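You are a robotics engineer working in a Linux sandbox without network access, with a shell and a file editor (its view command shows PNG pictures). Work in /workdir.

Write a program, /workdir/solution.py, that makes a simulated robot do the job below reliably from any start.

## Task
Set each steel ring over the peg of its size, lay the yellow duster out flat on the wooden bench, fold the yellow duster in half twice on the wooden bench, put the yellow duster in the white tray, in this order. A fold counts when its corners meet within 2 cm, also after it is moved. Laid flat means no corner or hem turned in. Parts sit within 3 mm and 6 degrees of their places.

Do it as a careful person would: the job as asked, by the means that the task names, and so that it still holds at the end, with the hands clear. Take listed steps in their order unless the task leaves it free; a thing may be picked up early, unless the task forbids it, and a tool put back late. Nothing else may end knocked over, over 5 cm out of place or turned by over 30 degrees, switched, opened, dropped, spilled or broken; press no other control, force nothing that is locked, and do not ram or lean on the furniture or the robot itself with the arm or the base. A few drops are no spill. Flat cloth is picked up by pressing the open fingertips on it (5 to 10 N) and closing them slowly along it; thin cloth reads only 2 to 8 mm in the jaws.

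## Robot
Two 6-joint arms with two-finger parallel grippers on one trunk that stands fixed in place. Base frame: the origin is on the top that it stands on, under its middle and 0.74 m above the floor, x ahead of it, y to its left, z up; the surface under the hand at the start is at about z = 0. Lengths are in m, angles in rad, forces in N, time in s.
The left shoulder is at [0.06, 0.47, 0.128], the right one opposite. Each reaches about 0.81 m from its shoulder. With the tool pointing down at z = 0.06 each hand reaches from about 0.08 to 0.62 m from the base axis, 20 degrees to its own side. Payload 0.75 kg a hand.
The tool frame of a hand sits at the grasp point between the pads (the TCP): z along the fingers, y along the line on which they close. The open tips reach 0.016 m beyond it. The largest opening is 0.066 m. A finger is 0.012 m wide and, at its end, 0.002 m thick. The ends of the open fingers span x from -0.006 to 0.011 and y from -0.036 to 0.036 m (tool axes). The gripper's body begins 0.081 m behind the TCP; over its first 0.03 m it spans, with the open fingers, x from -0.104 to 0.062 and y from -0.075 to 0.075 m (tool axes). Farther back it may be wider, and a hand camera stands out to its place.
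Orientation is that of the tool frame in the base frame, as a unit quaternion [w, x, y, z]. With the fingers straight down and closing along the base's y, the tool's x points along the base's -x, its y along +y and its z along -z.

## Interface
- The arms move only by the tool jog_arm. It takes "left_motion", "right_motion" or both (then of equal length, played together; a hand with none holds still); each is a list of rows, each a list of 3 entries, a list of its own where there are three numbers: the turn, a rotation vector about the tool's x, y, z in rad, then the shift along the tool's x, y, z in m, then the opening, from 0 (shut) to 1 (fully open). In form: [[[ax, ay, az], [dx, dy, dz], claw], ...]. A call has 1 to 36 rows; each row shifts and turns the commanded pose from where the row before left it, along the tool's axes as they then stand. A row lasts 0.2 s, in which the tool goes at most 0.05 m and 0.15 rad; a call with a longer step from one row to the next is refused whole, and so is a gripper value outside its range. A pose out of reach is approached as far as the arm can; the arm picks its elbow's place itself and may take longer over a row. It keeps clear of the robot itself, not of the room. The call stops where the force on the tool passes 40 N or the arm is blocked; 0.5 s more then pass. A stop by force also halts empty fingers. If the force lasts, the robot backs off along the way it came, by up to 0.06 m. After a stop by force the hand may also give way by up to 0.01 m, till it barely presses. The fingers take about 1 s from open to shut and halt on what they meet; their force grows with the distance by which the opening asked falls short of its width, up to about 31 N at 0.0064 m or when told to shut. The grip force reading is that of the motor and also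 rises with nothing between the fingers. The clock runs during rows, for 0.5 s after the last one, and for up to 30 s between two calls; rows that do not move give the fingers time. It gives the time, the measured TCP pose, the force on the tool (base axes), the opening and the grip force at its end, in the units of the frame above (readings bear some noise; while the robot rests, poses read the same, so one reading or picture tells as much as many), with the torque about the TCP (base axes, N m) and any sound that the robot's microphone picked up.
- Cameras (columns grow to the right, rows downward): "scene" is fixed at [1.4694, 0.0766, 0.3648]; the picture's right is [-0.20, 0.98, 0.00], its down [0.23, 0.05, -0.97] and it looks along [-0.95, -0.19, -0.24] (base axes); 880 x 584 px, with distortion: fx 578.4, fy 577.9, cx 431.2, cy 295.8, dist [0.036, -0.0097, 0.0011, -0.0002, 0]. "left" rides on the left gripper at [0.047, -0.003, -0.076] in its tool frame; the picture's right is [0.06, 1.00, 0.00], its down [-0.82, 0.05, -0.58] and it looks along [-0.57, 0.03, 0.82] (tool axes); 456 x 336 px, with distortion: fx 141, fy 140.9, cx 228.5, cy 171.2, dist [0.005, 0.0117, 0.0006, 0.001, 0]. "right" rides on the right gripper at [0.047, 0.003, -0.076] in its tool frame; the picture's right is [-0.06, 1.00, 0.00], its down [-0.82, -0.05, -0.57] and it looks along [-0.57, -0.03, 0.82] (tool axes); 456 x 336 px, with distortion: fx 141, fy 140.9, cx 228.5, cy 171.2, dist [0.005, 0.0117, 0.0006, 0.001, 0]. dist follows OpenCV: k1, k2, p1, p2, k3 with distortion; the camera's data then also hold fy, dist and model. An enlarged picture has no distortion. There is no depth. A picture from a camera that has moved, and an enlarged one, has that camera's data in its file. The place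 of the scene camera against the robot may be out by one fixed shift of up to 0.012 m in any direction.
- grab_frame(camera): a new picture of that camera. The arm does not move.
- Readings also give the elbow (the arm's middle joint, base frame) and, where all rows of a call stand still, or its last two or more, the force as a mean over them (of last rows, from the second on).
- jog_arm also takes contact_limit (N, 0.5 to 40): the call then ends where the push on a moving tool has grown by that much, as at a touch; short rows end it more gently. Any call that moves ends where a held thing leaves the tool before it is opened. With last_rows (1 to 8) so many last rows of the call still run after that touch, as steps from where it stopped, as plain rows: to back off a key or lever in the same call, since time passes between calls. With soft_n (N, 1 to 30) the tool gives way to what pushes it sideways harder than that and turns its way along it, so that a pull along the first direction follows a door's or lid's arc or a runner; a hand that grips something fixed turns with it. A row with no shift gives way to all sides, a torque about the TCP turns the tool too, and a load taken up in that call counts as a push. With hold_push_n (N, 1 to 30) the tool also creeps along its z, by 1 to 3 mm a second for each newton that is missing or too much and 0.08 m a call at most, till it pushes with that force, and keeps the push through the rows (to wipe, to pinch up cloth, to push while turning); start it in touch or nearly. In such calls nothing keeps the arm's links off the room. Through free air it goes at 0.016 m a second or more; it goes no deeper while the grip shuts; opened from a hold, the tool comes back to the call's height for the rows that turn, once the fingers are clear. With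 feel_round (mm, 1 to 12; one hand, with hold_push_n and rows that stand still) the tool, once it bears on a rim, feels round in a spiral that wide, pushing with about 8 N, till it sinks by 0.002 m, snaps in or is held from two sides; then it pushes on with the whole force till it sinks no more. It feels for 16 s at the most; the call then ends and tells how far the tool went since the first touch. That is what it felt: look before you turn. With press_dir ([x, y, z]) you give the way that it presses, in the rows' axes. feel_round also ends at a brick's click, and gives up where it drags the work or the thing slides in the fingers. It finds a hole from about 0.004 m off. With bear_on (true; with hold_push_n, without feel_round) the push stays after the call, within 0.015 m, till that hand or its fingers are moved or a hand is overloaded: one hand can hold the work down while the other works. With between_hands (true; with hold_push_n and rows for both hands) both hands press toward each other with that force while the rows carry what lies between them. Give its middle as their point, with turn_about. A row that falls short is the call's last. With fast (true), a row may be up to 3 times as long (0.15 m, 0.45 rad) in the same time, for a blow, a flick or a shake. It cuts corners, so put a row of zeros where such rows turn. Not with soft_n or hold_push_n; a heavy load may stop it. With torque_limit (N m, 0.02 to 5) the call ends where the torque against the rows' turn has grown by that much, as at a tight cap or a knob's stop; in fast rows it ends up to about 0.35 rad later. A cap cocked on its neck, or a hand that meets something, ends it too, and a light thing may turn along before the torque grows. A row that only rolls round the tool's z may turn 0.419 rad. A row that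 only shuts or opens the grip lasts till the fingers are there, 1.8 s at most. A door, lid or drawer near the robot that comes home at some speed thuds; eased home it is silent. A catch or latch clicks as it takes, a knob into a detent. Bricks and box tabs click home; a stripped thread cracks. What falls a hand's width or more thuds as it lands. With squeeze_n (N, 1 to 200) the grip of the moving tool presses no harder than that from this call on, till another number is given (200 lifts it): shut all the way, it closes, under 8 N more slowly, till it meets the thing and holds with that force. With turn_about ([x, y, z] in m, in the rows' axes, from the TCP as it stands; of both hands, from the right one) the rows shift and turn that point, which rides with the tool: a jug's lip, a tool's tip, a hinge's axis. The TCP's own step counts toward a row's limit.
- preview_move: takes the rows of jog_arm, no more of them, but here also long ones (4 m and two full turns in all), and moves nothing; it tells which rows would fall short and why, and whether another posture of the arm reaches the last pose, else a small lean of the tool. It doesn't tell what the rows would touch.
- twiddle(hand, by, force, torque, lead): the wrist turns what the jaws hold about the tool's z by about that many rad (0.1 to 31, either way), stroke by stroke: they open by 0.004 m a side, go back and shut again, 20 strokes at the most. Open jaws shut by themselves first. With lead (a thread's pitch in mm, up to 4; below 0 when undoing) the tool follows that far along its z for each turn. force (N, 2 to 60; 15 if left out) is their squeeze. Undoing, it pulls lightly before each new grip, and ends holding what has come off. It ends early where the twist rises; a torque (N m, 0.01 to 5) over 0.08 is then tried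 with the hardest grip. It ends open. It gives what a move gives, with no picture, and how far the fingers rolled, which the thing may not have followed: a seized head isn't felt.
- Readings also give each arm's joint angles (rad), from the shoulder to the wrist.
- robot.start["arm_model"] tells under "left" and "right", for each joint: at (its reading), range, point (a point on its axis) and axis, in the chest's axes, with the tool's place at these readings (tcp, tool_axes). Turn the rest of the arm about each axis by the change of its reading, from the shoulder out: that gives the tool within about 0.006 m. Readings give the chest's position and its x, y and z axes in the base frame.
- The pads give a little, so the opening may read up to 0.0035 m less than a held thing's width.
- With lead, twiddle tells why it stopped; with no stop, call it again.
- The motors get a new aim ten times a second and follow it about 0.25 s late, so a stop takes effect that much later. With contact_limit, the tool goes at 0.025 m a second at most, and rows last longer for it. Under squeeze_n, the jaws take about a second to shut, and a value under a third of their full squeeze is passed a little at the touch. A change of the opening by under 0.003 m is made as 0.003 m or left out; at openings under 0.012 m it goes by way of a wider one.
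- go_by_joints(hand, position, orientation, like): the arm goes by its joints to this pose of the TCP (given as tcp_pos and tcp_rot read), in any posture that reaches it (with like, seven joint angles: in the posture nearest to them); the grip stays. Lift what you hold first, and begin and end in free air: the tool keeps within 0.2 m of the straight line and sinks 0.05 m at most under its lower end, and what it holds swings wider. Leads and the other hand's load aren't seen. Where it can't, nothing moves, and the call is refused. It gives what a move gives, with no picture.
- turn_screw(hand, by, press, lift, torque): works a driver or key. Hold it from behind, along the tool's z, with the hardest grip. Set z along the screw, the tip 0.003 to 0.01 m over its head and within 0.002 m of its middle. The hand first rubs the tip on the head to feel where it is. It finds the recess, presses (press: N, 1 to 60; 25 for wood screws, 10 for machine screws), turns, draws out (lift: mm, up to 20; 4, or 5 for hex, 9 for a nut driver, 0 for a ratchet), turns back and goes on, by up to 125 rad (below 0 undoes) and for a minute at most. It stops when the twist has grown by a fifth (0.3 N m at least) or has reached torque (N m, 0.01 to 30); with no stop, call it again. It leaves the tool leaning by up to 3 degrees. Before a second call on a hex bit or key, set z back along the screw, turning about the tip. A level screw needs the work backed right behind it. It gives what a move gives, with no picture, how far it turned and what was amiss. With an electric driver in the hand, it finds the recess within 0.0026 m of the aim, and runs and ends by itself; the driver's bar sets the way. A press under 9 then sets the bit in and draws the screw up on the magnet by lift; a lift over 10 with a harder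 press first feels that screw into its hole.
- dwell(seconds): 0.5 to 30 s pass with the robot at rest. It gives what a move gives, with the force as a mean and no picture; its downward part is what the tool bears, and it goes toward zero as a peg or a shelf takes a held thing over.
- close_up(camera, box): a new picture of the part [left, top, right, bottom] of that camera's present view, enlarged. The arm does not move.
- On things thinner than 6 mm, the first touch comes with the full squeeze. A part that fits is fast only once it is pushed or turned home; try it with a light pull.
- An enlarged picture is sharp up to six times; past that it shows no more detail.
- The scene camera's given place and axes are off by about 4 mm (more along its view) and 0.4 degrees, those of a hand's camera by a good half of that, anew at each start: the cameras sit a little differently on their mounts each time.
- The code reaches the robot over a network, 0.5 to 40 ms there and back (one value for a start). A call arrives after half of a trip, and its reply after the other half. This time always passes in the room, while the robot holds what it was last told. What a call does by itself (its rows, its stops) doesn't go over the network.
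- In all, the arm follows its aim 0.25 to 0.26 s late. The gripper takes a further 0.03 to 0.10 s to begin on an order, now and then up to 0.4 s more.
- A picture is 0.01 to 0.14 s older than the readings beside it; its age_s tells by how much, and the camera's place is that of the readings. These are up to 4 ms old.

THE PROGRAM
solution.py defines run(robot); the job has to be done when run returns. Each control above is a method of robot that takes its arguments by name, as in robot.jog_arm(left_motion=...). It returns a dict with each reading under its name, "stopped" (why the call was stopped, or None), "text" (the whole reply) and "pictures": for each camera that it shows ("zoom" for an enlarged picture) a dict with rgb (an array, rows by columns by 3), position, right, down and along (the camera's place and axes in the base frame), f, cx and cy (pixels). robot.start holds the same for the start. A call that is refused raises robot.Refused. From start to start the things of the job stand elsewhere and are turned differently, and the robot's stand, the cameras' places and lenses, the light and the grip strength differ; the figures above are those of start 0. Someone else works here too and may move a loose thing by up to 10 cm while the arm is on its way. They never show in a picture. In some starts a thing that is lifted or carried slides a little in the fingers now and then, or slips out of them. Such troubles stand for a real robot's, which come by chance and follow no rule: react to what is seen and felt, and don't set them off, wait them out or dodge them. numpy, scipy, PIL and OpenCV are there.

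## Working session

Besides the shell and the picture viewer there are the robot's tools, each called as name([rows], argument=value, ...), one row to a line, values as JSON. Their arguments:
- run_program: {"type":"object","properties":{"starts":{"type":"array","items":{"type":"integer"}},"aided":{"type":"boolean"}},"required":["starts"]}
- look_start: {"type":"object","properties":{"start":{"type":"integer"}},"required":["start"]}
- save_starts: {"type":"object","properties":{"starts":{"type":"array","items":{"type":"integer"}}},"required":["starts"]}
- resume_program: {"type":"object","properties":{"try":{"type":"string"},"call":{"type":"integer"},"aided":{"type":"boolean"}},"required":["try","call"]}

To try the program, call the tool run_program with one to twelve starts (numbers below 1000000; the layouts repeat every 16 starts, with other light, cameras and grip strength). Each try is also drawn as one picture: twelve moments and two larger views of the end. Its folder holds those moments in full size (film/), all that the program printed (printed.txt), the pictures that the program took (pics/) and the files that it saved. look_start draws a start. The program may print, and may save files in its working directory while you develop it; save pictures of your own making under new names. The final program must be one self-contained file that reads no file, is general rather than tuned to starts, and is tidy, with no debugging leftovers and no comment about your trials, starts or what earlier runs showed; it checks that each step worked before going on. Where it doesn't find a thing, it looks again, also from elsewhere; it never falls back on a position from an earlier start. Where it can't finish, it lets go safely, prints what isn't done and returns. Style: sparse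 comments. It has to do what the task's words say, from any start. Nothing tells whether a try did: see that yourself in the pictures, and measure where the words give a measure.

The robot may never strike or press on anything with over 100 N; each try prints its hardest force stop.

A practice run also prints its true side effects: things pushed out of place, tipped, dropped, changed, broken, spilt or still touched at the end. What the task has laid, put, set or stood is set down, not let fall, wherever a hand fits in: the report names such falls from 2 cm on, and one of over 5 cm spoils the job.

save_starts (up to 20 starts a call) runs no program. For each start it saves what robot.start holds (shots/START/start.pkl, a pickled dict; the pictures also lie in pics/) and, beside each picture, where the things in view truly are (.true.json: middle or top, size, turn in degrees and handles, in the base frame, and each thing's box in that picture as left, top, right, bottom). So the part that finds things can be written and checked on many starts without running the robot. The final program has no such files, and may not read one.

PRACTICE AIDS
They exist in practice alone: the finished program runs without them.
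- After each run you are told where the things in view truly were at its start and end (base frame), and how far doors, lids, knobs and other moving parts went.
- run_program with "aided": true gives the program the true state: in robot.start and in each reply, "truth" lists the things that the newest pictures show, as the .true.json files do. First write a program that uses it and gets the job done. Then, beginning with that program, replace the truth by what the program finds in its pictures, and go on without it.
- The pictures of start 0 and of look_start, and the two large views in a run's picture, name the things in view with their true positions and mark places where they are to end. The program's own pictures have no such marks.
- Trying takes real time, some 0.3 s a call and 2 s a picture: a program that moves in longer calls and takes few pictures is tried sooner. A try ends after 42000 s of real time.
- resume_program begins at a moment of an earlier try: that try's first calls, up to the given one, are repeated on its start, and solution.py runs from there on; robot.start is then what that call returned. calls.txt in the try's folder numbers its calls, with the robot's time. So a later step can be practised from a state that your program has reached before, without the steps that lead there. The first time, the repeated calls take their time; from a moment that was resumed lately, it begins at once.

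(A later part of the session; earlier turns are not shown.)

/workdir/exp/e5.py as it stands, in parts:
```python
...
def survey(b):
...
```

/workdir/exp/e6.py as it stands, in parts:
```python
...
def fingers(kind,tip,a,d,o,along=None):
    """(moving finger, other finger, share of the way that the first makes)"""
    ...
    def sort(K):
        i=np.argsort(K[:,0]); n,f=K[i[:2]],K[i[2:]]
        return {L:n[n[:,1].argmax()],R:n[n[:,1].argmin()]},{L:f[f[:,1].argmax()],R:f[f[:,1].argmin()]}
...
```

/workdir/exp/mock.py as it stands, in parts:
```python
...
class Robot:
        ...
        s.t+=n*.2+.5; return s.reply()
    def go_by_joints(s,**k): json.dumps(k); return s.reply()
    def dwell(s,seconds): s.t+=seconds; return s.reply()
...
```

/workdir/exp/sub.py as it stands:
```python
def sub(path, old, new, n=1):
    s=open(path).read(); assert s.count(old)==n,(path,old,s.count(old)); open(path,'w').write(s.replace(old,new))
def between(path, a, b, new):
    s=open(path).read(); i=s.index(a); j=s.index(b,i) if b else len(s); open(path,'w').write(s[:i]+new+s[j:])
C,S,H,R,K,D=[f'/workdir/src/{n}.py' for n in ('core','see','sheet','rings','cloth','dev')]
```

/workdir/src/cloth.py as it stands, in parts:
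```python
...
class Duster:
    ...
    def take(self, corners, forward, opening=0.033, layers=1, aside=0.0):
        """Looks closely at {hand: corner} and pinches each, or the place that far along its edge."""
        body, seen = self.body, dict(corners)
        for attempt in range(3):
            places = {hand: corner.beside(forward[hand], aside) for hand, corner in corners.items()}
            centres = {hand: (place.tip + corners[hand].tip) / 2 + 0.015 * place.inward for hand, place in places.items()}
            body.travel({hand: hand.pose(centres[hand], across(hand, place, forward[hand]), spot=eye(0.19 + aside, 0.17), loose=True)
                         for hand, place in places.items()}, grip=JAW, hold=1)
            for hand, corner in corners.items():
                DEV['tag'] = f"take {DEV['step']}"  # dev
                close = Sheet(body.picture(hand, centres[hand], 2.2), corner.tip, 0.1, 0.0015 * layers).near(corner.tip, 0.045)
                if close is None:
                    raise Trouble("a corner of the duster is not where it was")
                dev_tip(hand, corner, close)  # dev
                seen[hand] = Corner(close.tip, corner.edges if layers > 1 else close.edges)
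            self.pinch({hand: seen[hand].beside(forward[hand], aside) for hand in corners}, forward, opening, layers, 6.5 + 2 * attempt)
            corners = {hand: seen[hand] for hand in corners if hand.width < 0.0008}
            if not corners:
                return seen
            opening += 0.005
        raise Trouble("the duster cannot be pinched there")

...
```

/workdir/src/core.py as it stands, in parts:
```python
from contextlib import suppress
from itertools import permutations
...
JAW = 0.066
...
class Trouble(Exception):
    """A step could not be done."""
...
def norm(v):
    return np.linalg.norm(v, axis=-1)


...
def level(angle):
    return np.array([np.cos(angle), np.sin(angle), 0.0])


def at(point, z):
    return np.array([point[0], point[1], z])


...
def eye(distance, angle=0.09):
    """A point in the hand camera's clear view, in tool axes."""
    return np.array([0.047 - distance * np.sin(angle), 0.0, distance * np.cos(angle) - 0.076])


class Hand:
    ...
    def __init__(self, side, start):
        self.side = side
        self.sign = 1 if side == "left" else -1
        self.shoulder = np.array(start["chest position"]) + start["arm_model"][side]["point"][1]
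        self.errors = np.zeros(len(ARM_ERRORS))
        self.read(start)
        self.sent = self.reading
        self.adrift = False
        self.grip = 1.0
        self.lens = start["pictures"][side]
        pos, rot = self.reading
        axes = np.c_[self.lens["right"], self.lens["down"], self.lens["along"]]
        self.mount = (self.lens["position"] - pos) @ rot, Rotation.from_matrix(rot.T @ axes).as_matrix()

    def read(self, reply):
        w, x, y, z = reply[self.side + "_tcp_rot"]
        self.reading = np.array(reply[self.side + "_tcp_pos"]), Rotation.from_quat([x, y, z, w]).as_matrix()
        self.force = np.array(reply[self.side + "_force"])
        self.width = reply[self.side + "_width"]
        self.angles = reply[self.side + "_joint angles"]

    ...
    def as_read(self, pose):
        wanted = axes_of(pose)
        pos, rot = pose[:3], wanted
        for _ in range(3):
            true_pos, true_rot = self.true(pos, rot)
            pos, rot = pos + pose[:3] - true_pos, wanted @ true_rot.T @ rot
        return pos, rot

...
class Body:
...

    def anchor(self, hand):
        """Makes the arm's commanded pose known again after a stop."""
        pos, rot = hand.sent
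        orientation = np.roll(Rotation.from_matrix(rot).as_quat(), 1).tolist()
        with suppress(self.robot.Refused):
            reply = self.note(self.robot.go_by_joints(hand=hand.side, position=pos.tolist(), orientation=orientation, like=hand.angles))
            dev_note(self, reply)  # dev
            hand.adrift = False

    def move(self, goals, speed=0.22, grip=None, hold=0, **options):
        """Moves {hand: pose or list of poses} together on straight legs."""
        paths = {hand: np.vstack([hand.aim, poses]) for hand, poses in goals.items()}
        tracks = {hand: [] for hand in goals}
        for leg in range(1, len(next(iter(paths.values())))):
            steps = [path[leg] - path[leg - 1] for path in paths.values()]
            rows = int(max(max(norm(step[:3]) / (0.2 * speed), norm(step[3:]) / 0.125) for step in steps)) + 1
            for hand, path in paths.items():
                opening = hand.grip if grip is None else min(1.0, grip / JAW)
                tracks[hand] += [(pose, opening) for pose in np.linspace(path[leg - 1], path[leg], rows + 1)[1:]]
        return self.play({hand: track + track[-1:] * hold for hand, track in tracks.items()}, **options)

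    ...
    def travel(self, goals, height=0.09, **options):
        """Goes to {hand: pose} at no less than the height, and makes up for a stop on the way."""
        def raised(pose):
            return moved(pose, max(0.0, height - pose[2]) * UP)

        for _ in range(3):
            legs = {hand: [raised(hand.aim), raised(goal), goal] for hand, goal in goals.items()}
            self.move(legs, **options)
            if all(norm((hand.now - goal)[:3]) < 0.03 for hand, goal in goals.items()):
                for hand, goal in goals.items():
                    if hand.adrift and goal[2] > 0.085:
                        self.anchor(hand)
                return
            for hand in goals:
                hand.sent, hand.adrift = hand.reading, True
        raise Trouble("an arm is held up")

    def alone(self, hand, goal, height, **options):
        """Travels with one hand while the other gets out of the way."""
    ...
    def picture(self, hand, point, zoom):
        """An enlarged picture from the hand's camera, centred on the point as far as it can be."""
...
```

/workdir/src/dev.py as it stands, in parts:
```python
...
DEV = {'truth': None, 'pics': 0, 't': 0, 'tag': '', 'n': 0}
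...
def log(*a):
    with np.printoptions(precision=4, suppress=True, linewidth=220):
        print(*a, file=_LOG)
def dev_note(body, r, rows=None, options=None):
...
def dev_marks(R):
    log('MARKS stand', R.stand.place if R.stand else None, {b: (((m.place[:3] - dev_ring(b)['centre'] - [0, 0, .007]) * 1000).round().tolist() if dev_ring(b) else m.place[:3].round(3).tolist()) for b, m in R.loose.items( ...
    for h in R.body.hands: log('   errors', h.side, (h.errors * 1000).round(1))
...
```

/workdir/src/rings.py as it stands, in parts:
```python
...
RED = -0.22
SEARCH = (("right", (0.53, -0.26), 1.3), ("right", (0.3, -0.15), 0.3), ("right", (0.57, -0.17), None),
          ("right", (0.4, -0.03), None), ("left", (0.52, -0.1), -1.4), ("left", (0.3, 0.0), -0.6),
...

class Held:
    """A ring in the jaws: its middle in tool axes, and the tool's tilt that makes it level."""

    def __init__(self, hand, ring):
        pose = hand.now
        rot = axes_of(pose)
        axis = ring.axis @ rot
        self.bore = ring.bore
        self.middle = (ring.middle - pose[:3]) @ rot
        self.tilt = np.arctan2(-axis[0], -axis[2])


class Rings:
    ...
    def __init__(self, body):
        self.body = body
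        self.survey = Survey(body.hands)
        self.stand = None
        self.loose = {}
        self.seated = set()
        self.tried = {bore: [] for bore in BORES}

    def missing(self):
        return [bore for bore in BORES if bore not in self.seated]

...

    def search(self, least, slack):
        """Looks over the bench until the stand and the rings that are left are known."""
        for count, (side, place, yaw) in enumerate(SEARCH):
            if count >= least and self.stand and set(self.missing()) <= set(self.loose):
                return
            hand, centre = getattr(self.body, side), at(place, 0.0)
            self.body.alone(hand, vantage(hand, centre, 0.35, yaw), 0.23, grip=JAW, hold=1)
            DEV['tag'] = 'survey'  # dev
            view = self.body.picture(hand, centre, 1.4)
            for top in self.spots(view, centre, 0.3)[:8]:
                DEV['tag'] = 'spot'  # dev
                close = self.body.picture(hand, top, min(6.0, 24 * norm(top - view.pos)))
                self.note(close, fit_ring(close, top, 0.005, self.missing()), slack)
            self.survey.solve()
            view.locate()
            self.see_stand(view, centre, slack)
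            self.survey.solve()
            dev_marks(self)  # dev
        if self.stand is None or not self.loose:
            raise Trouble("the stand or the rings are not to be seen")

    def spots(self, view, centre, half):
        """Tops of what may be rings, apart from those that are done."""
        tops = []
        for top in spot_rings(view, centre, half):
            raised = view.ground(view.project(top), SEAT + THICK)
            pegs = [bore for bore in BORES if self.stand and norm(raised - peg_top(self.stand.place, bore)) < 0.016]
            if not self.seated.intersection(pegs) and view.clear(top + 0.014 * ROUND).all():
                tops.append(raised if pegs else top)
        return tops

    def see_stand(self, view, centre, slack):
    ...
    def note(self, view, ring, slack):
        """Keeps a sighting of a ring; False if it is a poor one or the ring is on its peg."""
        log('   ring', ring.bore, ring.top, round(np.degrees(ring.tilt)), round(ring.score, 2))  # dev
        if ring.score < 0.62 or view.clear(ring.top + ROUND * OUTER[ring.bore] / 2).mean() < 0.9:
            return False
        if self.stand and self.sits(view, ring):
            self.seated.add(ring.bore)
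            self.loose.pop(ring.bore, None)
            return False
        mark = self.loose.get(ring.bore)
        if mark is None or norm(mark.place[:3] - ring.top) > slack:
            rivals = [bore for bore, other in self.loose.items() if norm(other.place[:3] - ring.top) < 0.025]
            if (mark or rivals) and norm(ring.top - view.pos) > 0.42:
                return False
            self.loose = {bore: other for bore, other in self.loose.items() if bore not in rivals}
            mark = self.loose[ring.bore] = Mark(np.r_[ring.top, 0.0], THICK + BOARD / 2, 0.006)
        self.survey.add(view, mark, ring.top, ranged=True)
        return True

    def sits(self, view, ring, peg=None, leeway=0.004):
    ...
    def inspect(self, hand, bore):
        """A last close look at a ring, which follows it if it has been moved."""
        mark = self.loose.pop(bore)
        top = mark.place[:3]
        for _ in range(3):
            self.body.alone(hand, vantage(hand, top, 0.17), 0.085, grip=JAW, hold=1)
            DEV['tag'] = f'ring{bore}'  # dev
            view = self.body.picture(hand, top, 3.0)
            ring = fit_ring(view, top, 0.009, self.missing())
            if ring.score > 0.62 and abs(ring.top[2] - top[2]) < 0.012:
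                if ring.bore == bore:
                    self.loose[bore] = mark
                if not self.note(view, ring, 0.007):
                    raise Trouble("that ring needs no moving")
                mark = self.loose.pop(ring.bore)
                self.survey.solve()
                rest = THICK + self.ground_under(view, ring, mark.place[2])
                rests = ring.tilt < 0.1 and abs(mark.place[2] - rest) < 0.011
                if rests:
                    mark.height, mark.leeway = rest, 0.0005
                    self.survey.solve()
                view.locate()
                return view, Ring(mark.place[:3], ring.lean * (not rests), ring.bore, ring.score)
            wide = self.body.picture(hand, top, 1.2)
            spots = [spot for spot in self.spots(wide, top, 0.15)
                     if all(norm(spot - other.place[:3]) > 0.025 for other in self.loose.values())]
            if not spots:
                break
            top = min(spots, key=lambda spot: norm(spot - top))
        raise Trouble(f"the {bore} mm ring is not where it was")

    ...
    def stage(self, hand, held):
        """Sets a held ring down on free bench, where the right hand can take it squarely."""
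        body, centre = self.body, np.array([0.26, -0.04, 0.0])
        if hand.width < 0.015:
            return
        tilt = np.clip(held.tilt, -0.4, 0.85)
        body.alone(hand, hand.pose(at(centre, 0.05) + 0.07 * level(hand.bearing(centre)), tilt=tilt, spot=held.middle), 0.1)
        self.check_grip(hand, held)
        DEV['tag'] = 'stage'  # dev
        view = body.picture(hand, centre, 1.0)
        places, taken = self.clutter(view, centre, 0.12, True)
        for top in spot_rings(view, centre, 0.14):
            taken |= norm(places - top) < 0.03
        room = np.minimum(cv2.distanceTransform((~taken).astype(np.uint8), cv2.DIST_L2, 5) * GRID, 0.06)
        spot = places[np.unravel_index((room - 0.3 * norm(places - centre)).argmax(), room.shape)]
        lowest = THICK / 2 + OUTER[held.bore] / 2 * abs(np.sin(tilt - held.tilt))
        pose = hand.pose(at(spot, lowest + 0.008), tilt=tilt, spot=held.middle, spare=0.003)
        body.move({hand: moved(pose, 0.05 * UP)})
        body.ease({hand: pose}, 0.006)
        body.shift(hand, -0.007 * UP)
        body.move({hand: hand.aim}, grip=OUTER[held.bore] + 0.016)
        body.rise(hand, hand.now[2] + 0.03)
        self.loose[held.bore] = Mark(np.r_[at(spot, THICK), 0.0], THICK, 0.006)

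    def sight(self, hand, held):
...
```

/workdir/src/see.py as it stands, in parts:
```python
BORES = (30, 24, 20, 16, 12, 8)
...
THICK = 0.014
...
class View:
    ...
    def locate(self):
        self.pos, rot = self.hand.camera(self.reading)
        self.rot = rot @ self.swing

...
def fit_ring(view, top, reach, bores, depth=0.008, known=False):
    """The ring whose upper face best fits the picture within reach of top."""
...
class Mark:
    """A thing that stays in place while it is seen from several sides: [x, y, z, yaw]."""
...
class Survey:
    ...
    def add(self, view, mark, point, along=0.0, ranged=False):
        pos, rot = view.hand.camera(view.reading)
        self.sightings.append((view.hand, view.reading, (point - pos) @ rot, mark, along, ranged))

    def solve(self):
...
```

View /tmp/a.png

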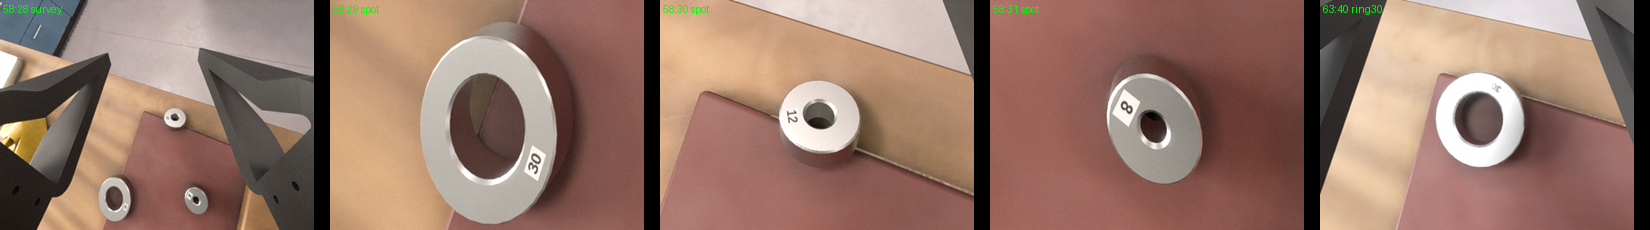

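```bash
cd /workdir && cat > /tmp/e.py <<'E'
exec(open('/workdir/exp/sub.py').read())
sub(C,'from contextlib import suppress','from contextlib import contextmanager, suppress')
between(C,'    def anchor(self, hand):','    def move(self','''    def anchor(self, hand, pose, like):
        """Goes by the joints, which also makes the arm's commanded pose known again after a stop."""
        pos, rot = hand.as_read(pose)
        orientation = np.roll(Rotation.from_matrix(rot).as_quat(), 1).tolist()
        with suppress(self.robot.Refused):
            reply = self.note(self.robot.go_by_joints(hand=hand.side, position=pos.tolist(), orientation=orientation, like=like))
            hand.sent, hand.adrift = (pos, rot), False
            dev_note(self, reply)  # dev

''')
sub(C,'''        for _ in range(3):
            legs = {''','''        for _ in range(3):
            for hand in goals:
                if abs(hand.angles[4]) > 2.3 or hand.angles[5] < 0:
                    log('UNWIND', hand.side, hand.angles)  # dev
                    self.anchor(hand, hand.pose(at(hand.shoulder + 0.4 * level(hand.bearing(hand.now)), 0.24)), hand.home)
            legs = {''')
sub(C,'self.anchor(hand)\n','self.anchor(hand, goal, hand.angles)\n')
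sub(C,'''        self.sent = self.reading
        self.adrift''','''        self.sent = self.reading
        self.home = [*self.angles[:6], 0.0]
        self.adrift''')
between(R,'SEARCH = ','class Held:','''TURNED = 2.45
SEARCH = (("right", (0.53, -0.26), 1.3), ("right", (0.3, -0.15), 0.3), ("right", (0.57, -0.17), None),
          ("right", (0.4, -0.03), None), ("left", (0.52, -0.1), -1.4), ("left", (0.3, 0.0), -0.6),
          ("left", (0.62, 0.04), None), ("right", (0.69, -0.13), TURNED), ("right", (0.71, -0.25), TURNED),
          ("right", (0.68, -0.03), TURNED), ("right", (0.2, -0.1), None), ("right", (0.55, -0.42), -0.9),
          ("left", (0.4, 0.22), None))


''')
between(R,'    def search(self','    def spots(self','''    @contextmanager
    def watching(self, hand, point, distance, yaw=None):
        """Holds the camera over a point. Turned round, the hand sees a far one from above, between its fingers."""
        body, bearing = self.body, hand.bearing(point)
        if yaw != TURNED:
            body.alone(hand, hand.pose(point, yaw, spot=eye(distance, 0.24 - distance / 4)), 0.8 * distance - 0.05, grip=JAW, hold=1)
            yield
            return
        way = [hand.pose(at(hand.shoulder + 0.46 * level(bearing), 0.2), bearing + swing) for swing in (0.0, TURNED)]
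        pose = hand.pose(point, bearing + TURNED, spot=eye(0.25, 0.9), spare=0.02, loose=True)
        body.alone(hand, way[0], 0.2, grip=JAW)
        body.move({hand: [way[1], pose]}, hold=2)
        try:
            yield
        finally:
            body.move({hand: way[::-1]})

    def search(self, least, slack):
        """Looks over the bench until the stand and a ring are known."""
        for count, (side, place, yaw) in enumerate(SEARCH):
            if count >= least and self.stand and self.loose:
                return
            hand, centre = getattr(self.body, side), at(place, 0.0)
            with self.watching(hand, centre, 0.35, yaw):
                DEV['tag'] = 'survey'  # dev
                view = self.body.picture(hand, centre, 1.4)
                for top in self.spots(view, centre, 0.3)[:8]:
                    DEV['tag'] = 'spot'  # dev
                    close = self.body.picture(hand, top, min(6.0, 24 * norm(top - view.pos)))
                    self.note(close, fit_ring(close, top, 0.005, self.missing()), slack)
            self.survey.solve()
            view.locate()
            self.see_stand(view, centre, slack)
            self.survey.solve()
            dev_marks(self)  # dev
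        if self.stand is None or not self.loose:
            raise Trouble("the stand or the rings are not to be seen")

''')
sub(R,'''        self.survey.add(view, mark, ring.top, ranged=True)
        return True''','''        self.survey.add(view, mark, ring.top, ranged=True)
        self.leans[ring.bore] = ring.axis @ level(view.hand.bearing(ring.top))
        return True''')
sub(R,'''        self.tried = {bore''','''        self.leans = dict.fromkeys(BORES, 0.0)
        self.tried = {bore''')
between(R,'''        for _ in range(3):
            self.body.alone(hand, vantage''','''            if ring.score > 0.62 and abs''','''        for attempt in range(3):
            turned = norm((top - hand.shoulder)[:2]) > 0.66 and self.leans[bore] > (0.2 if self.tried[bore] else 0.35)
            with self.watching(hand, top, 0.17, TURNED if turned else None):
                DEV['tag'] = f'ring{bore}'  # dev
                view = self.body.picture(hand, top, 5.0 if turned else 3.0)
                ring = fit_ring(view, top, 0.009, self.missing())
                found = ring.score > 0.62 and abs(ring.top[2] - top[2]) < 0.012
                wide = None if found else self.body.picture(hand, top, 1.2)
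''')
sub(R,"            if ring.score > 0.62 and abs(ring.top[2] - top[2]) < 0.012:\n","            if found:\n")
sub(R,"            wide = self.body.picture(hand, top, 1.2)\n","")
sub(R,"        for attempt in range(3):\n            turned","        for _ in range(3):\n            turned")
sub(R,'''        self.loose[held.bore] = Mark(np.r_[at(spot, THICK), 0.0], THICK, 0.006)
''','''        self.loose[held.bore] = Mark(np.r_[at(spot, THICK), 0.0], THICK, 0.006)
''')
E
python3 /tmp/e.py; sed -i 's/    def go_by_joints(s,\*\*k): json.dumps(k); return s.reply()/    def go_by_joints(s,**k):\n        json.dumps(k); h=k["hand"]; w,x,y,z=k["orientation"]; s.p[h]=np.array(k["position"]); s.R[h]=Rot.from_quat([x,y,z,w]).as_matrix(); return s.reply()/' exp/mock.py
for s in 48 51 53 54 56 57 59 60 61 62; do echo "== $s"; sed -n '/^SEATED/,$p' runs/022_start$s/log.txt | python3 -c "
import sys,re,numpy as np
out=[];steps=[]
for l in sys.stdin:
    if l.startswith('V '): out.append('V'+re.search(r\"release': \((.*?)\)\",l).group(1).replace('0.0','').replace(' ',''))
    elif l.startswith('SHEET'): m=re.match(r'SHEET t=(\d+) folds (\d) area ([\d.]+)',l); t,f,a=m.groups()
    elif l.startswith('DUSTER sheet'):
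        o=l.split()[3]; c=np.array(eval(re.search(r'own (\[\[.*\]\])',l).group(1))); d=np.linalg.norm(c[:,None]-c,axis=2)[np.triu_indices(4,1)]; d.sort()
        out.append(f'[{t} '+(f'o{o}' if f=='0' else f'F1 {d[0]:.0f},{d[1]:.0f}' if f=='1' else f'F2 {d[-1]:.0f}')+']')
    elif l.startswith('PINCH'):
        p=l.split(); out.append(p[1][:2]+p[1][4:5]*(p[1][:2]=='fo')+('' if p[-1]=='OK' else '!'))
    elif l.startswith('TROUBLE'): out.append('<'+l[8:].strip()[-22:]+'>')
    elif l.startswith('DONE'): out.append(l.split()[1])
print(' '.join(out)[:1100])
"; done
```

```text
== 48
V12,0,12 [197 o0.23] fi tr ap [271 o0.85] fi tr ap [344 o0.99] fo1 fo1 [370 F1 12,14] fo2! fo2 [408 F2 213] fi tr ap [484 o0.71] pa pa [516 o0.87] pa pa [544 o0.98] fo1 fo1 [570 F1 10,10] fo2! fo2 [609 F2 17] st [641 F2 28] True V2,0.5,16 [644 o0.26] mi [680 o0.23] fi tr ap [769 o0.57] fi tr ap [847 o0.97] pa pa [885 o0.98] pa pa [918 o0.92] fi tr
== 51
V2,0.5,16 [162 o0.26] fi tr ap [240 o0.5] fi <reach [0.25 0.2  0.  ]> [276 o0.2] fi <reach [0.26 0.18 0.  ]> [314 o0.17] mi [342 o0.17] fi <reach [0.21 0.22 0.  ]> [377 o0.19] fi tr! tr <no second corner shows> [452 o0.27] mi [476 o0.21] fi tr! tr ap [572 o0.89] fi <reach [0.21 0.12 0.  ]> [608 o0.23] fi tr <no second corner shows> [668 o0.46] mi [701 o0.23] fi! <er is not where it was> [717 o0.23] fi tr ap [791 o0.93] fo1 fo1 [820 F1 25,32] fo2! fo2 [856 F2 95] st! st [898 F2 28] True
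== 53
V28,0,16 <ster is not to be seen> <ster is not to be seen> <ster is not to be seen> <ster is not to be seen> <ster is not to be seen> <ster is not to be seen> [502 o0.28] fi <an arm is held up> [543 o0.46] fi <an arm is held up> [583 o0.26] mi [616 o0.22] fi <an arm is held up> [651 o0.28] fi <an arm is held up> [693 o0.25] mi [723 o0.18] fi <an arm is held up> [759 o0.33] fi <an arm is held up> [800 o0.24] mi [828 o0.2] fi <an arm is held up> [868 o0.21] fi <an arm is held up> [905 o0.34] mi [935 o0.22] fi! fi <an arm is held up> [980 o0.43] fi <an arm is held up> [1019 o0.4] mi [1047 o0.24] fi <an arm is held up> [1084 o0.28] fi <an arm is held up> [1124 o0.23] mi [1154 o0.17] fi <an arm is held up>
== 54
V2,0,08 <ster is not to be seen> <ster is not to be seen> <ster is not to be seen> <ster is not to be seen> <ster is not to be seen> <ster is not to be seen> [507 o0.23] fi <an arm is held up> [549 o0.45] fi <an arm is held up> [587 o0.42] mi [615 o0.23] fi <reach [0.31 0.13 0.  ]> [654 o0.31] fi! fi tr ap [742 o0.96] pa pa [775 o0.96] fi tr! tr ap [860 o0.93] fo1 fo1 [887 F1 24,25] fo2 [915 F2 172] fi tr ap [995 o0.8] pa pa [1025 o0.96] pa pa [1056 o0.98] fo1 fo1! fo1 [1093 F1 12,18] fo2! fo2 [1131 F2 26] st
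== 56
V12,0,12 <ster is not to be seen> [250 o0.24] fi <an arm is held up> [294 o0.4] mi [323 o0.16] fi <ster is not to be seen> [356 o0.18] fi <no corner trails> [388 o0.24] mi [422 o0.22] fi tr ap [497 o0.96] fo1 fo1 [527 F1 7,21] fo2 [551 F2 17] st [585 F2 43] True V2,0.5,16 [586 o0.27] mi [623 o0.22] fi tr <no second corner shows> [677 o0.5] pa pa [707 o0.98] pa pa [737 o0.97] fi tr ap [810 o0.92] pa pa [840 o0.98] fo1 fo1 [867 F1 22,38] fo2 [892 F2 40] st! st [939 F2 40] st! st! st! <annot be pinched there> [989 F2 39] st [1023 F2 57] True
== 57
V2,0.5,16 [302 o0.27] fi tr ap [375 o0.99] fo1 fo1 [407 F1 17,20] fo2 [435 F2 165] fi tr ap [519 o0.44] fi tr ap [594 o0.97] fo1 fo1 [627 F1 39,52] fo2 [653 F2 170] st! st! st! <annot be pinched there> [699 F2 171] fi tr ap [778 o0.99] fo1 fo1! fo1 [818 F1 13,24] fo2 [843 F2 74] st [877 F2 84] True
== 59
V2,0,08 <ster is not to be seen> <ster is not to be seen> <ster is not to be seen> <ster is not to be seen> [345 o0.26] fi <an arm is held up> [385 o0.33] mi [418 o0.19] fi <an arm is held up> [455 o0.34] fi tr ap [539 o0.9] pa pa [574 o0.92] <ch [ 0.44 -0.05  0.  ]> [584 o0.92] <ch [ 0.44 -0.05  0.  ]> [594 o0.92] mi [626 o0.23] fi tr <no second corner shows> [688 o0.32] fi tr ap [767 o0.92] pa pa [797 o0.96] fo1 fo1 [825 F1 15,22] fo2 [854 F2 222] fi tr ap [931 o0.98] fo1 fo1 [958 F1 11,15] fo2 [985 F2 33] st [1021 F2 88] True
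== 60
V12,0,12 [269 o0.28] fi <ot reach [0.3 0.1 0. ]> [308 o0.28] fi tr ap [384 o0.96] pa pa [414 o0.98] fo1 fo1 [442 F1 22,24] fo2 [468 F2 33] st [504 F2 49] True V2,0.5,16 [505 o0.28] mi [545 o0.2] fi <ster is not to be seen> [574 o0.19] fi <ster is not to be seen> [606 o0.21] mi [636 o0.2] fi tr <no second corner shows> [691 o0.32] fi tr ap [771 o0.94] fi tr <no second corner shows> [832 o0.58] fi tr <no second corner shows> [890 o0.39] mi [927 o0.2] fi tr
== 61
V2,0.5,16 <ster is not to be seen> <ster is not to be seen> <ster is not to be seen> <ster is not to be seen> <ster is not to be seen> [394 o0.28] mi [424 o0.17] fi <an arm is held up> [462 o0.31] fi tr ap [536 o0.98] fo1 fo1 [566 F1 5,19] fo2 [593 F2 47] st [626 F2 45] True V28,0,16 [628 o0.25] mi [664 o0.24] fi tr <no second corner shows> [725 o0.39] fi tr ap [807 o0.9] fi tr ap [884 o0.95] pa pa! pa! pa [937 o0.96] fi tr! tr ap [1028 o0.64] fi
== 62
V28,0,16 [152 o0.26] fi tr ap [226 o0.67] pa pa [252 o0.98] fo1 fo1 [276 F1 11,20] fo2 [302 F2 161] fi tr ap [378 o0.93] fo1 fo1 [403 F1 17,25] fo2! fo2 [441 F2 58] st [472 F2 59] True V2,0,08 [474 o0.28] mi [506 o0.24] fi <ot reach [0.3 0.2 0. ]> [546 o0.16] fi tr ap [622 o0.98] pa pa [653 o0.98] pa pa [685 o0.99] pa pa [721 o0.9] pa pa [752 o0.89] pa pa [782 o0.93] mi [812 o0.2] fi <reach [0.28 0.15 0.  ]> [846 o0.25] fi <reach [0.21 0.17 0.  ]> [883 o0.24] mi [910 o0.18] fi
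```

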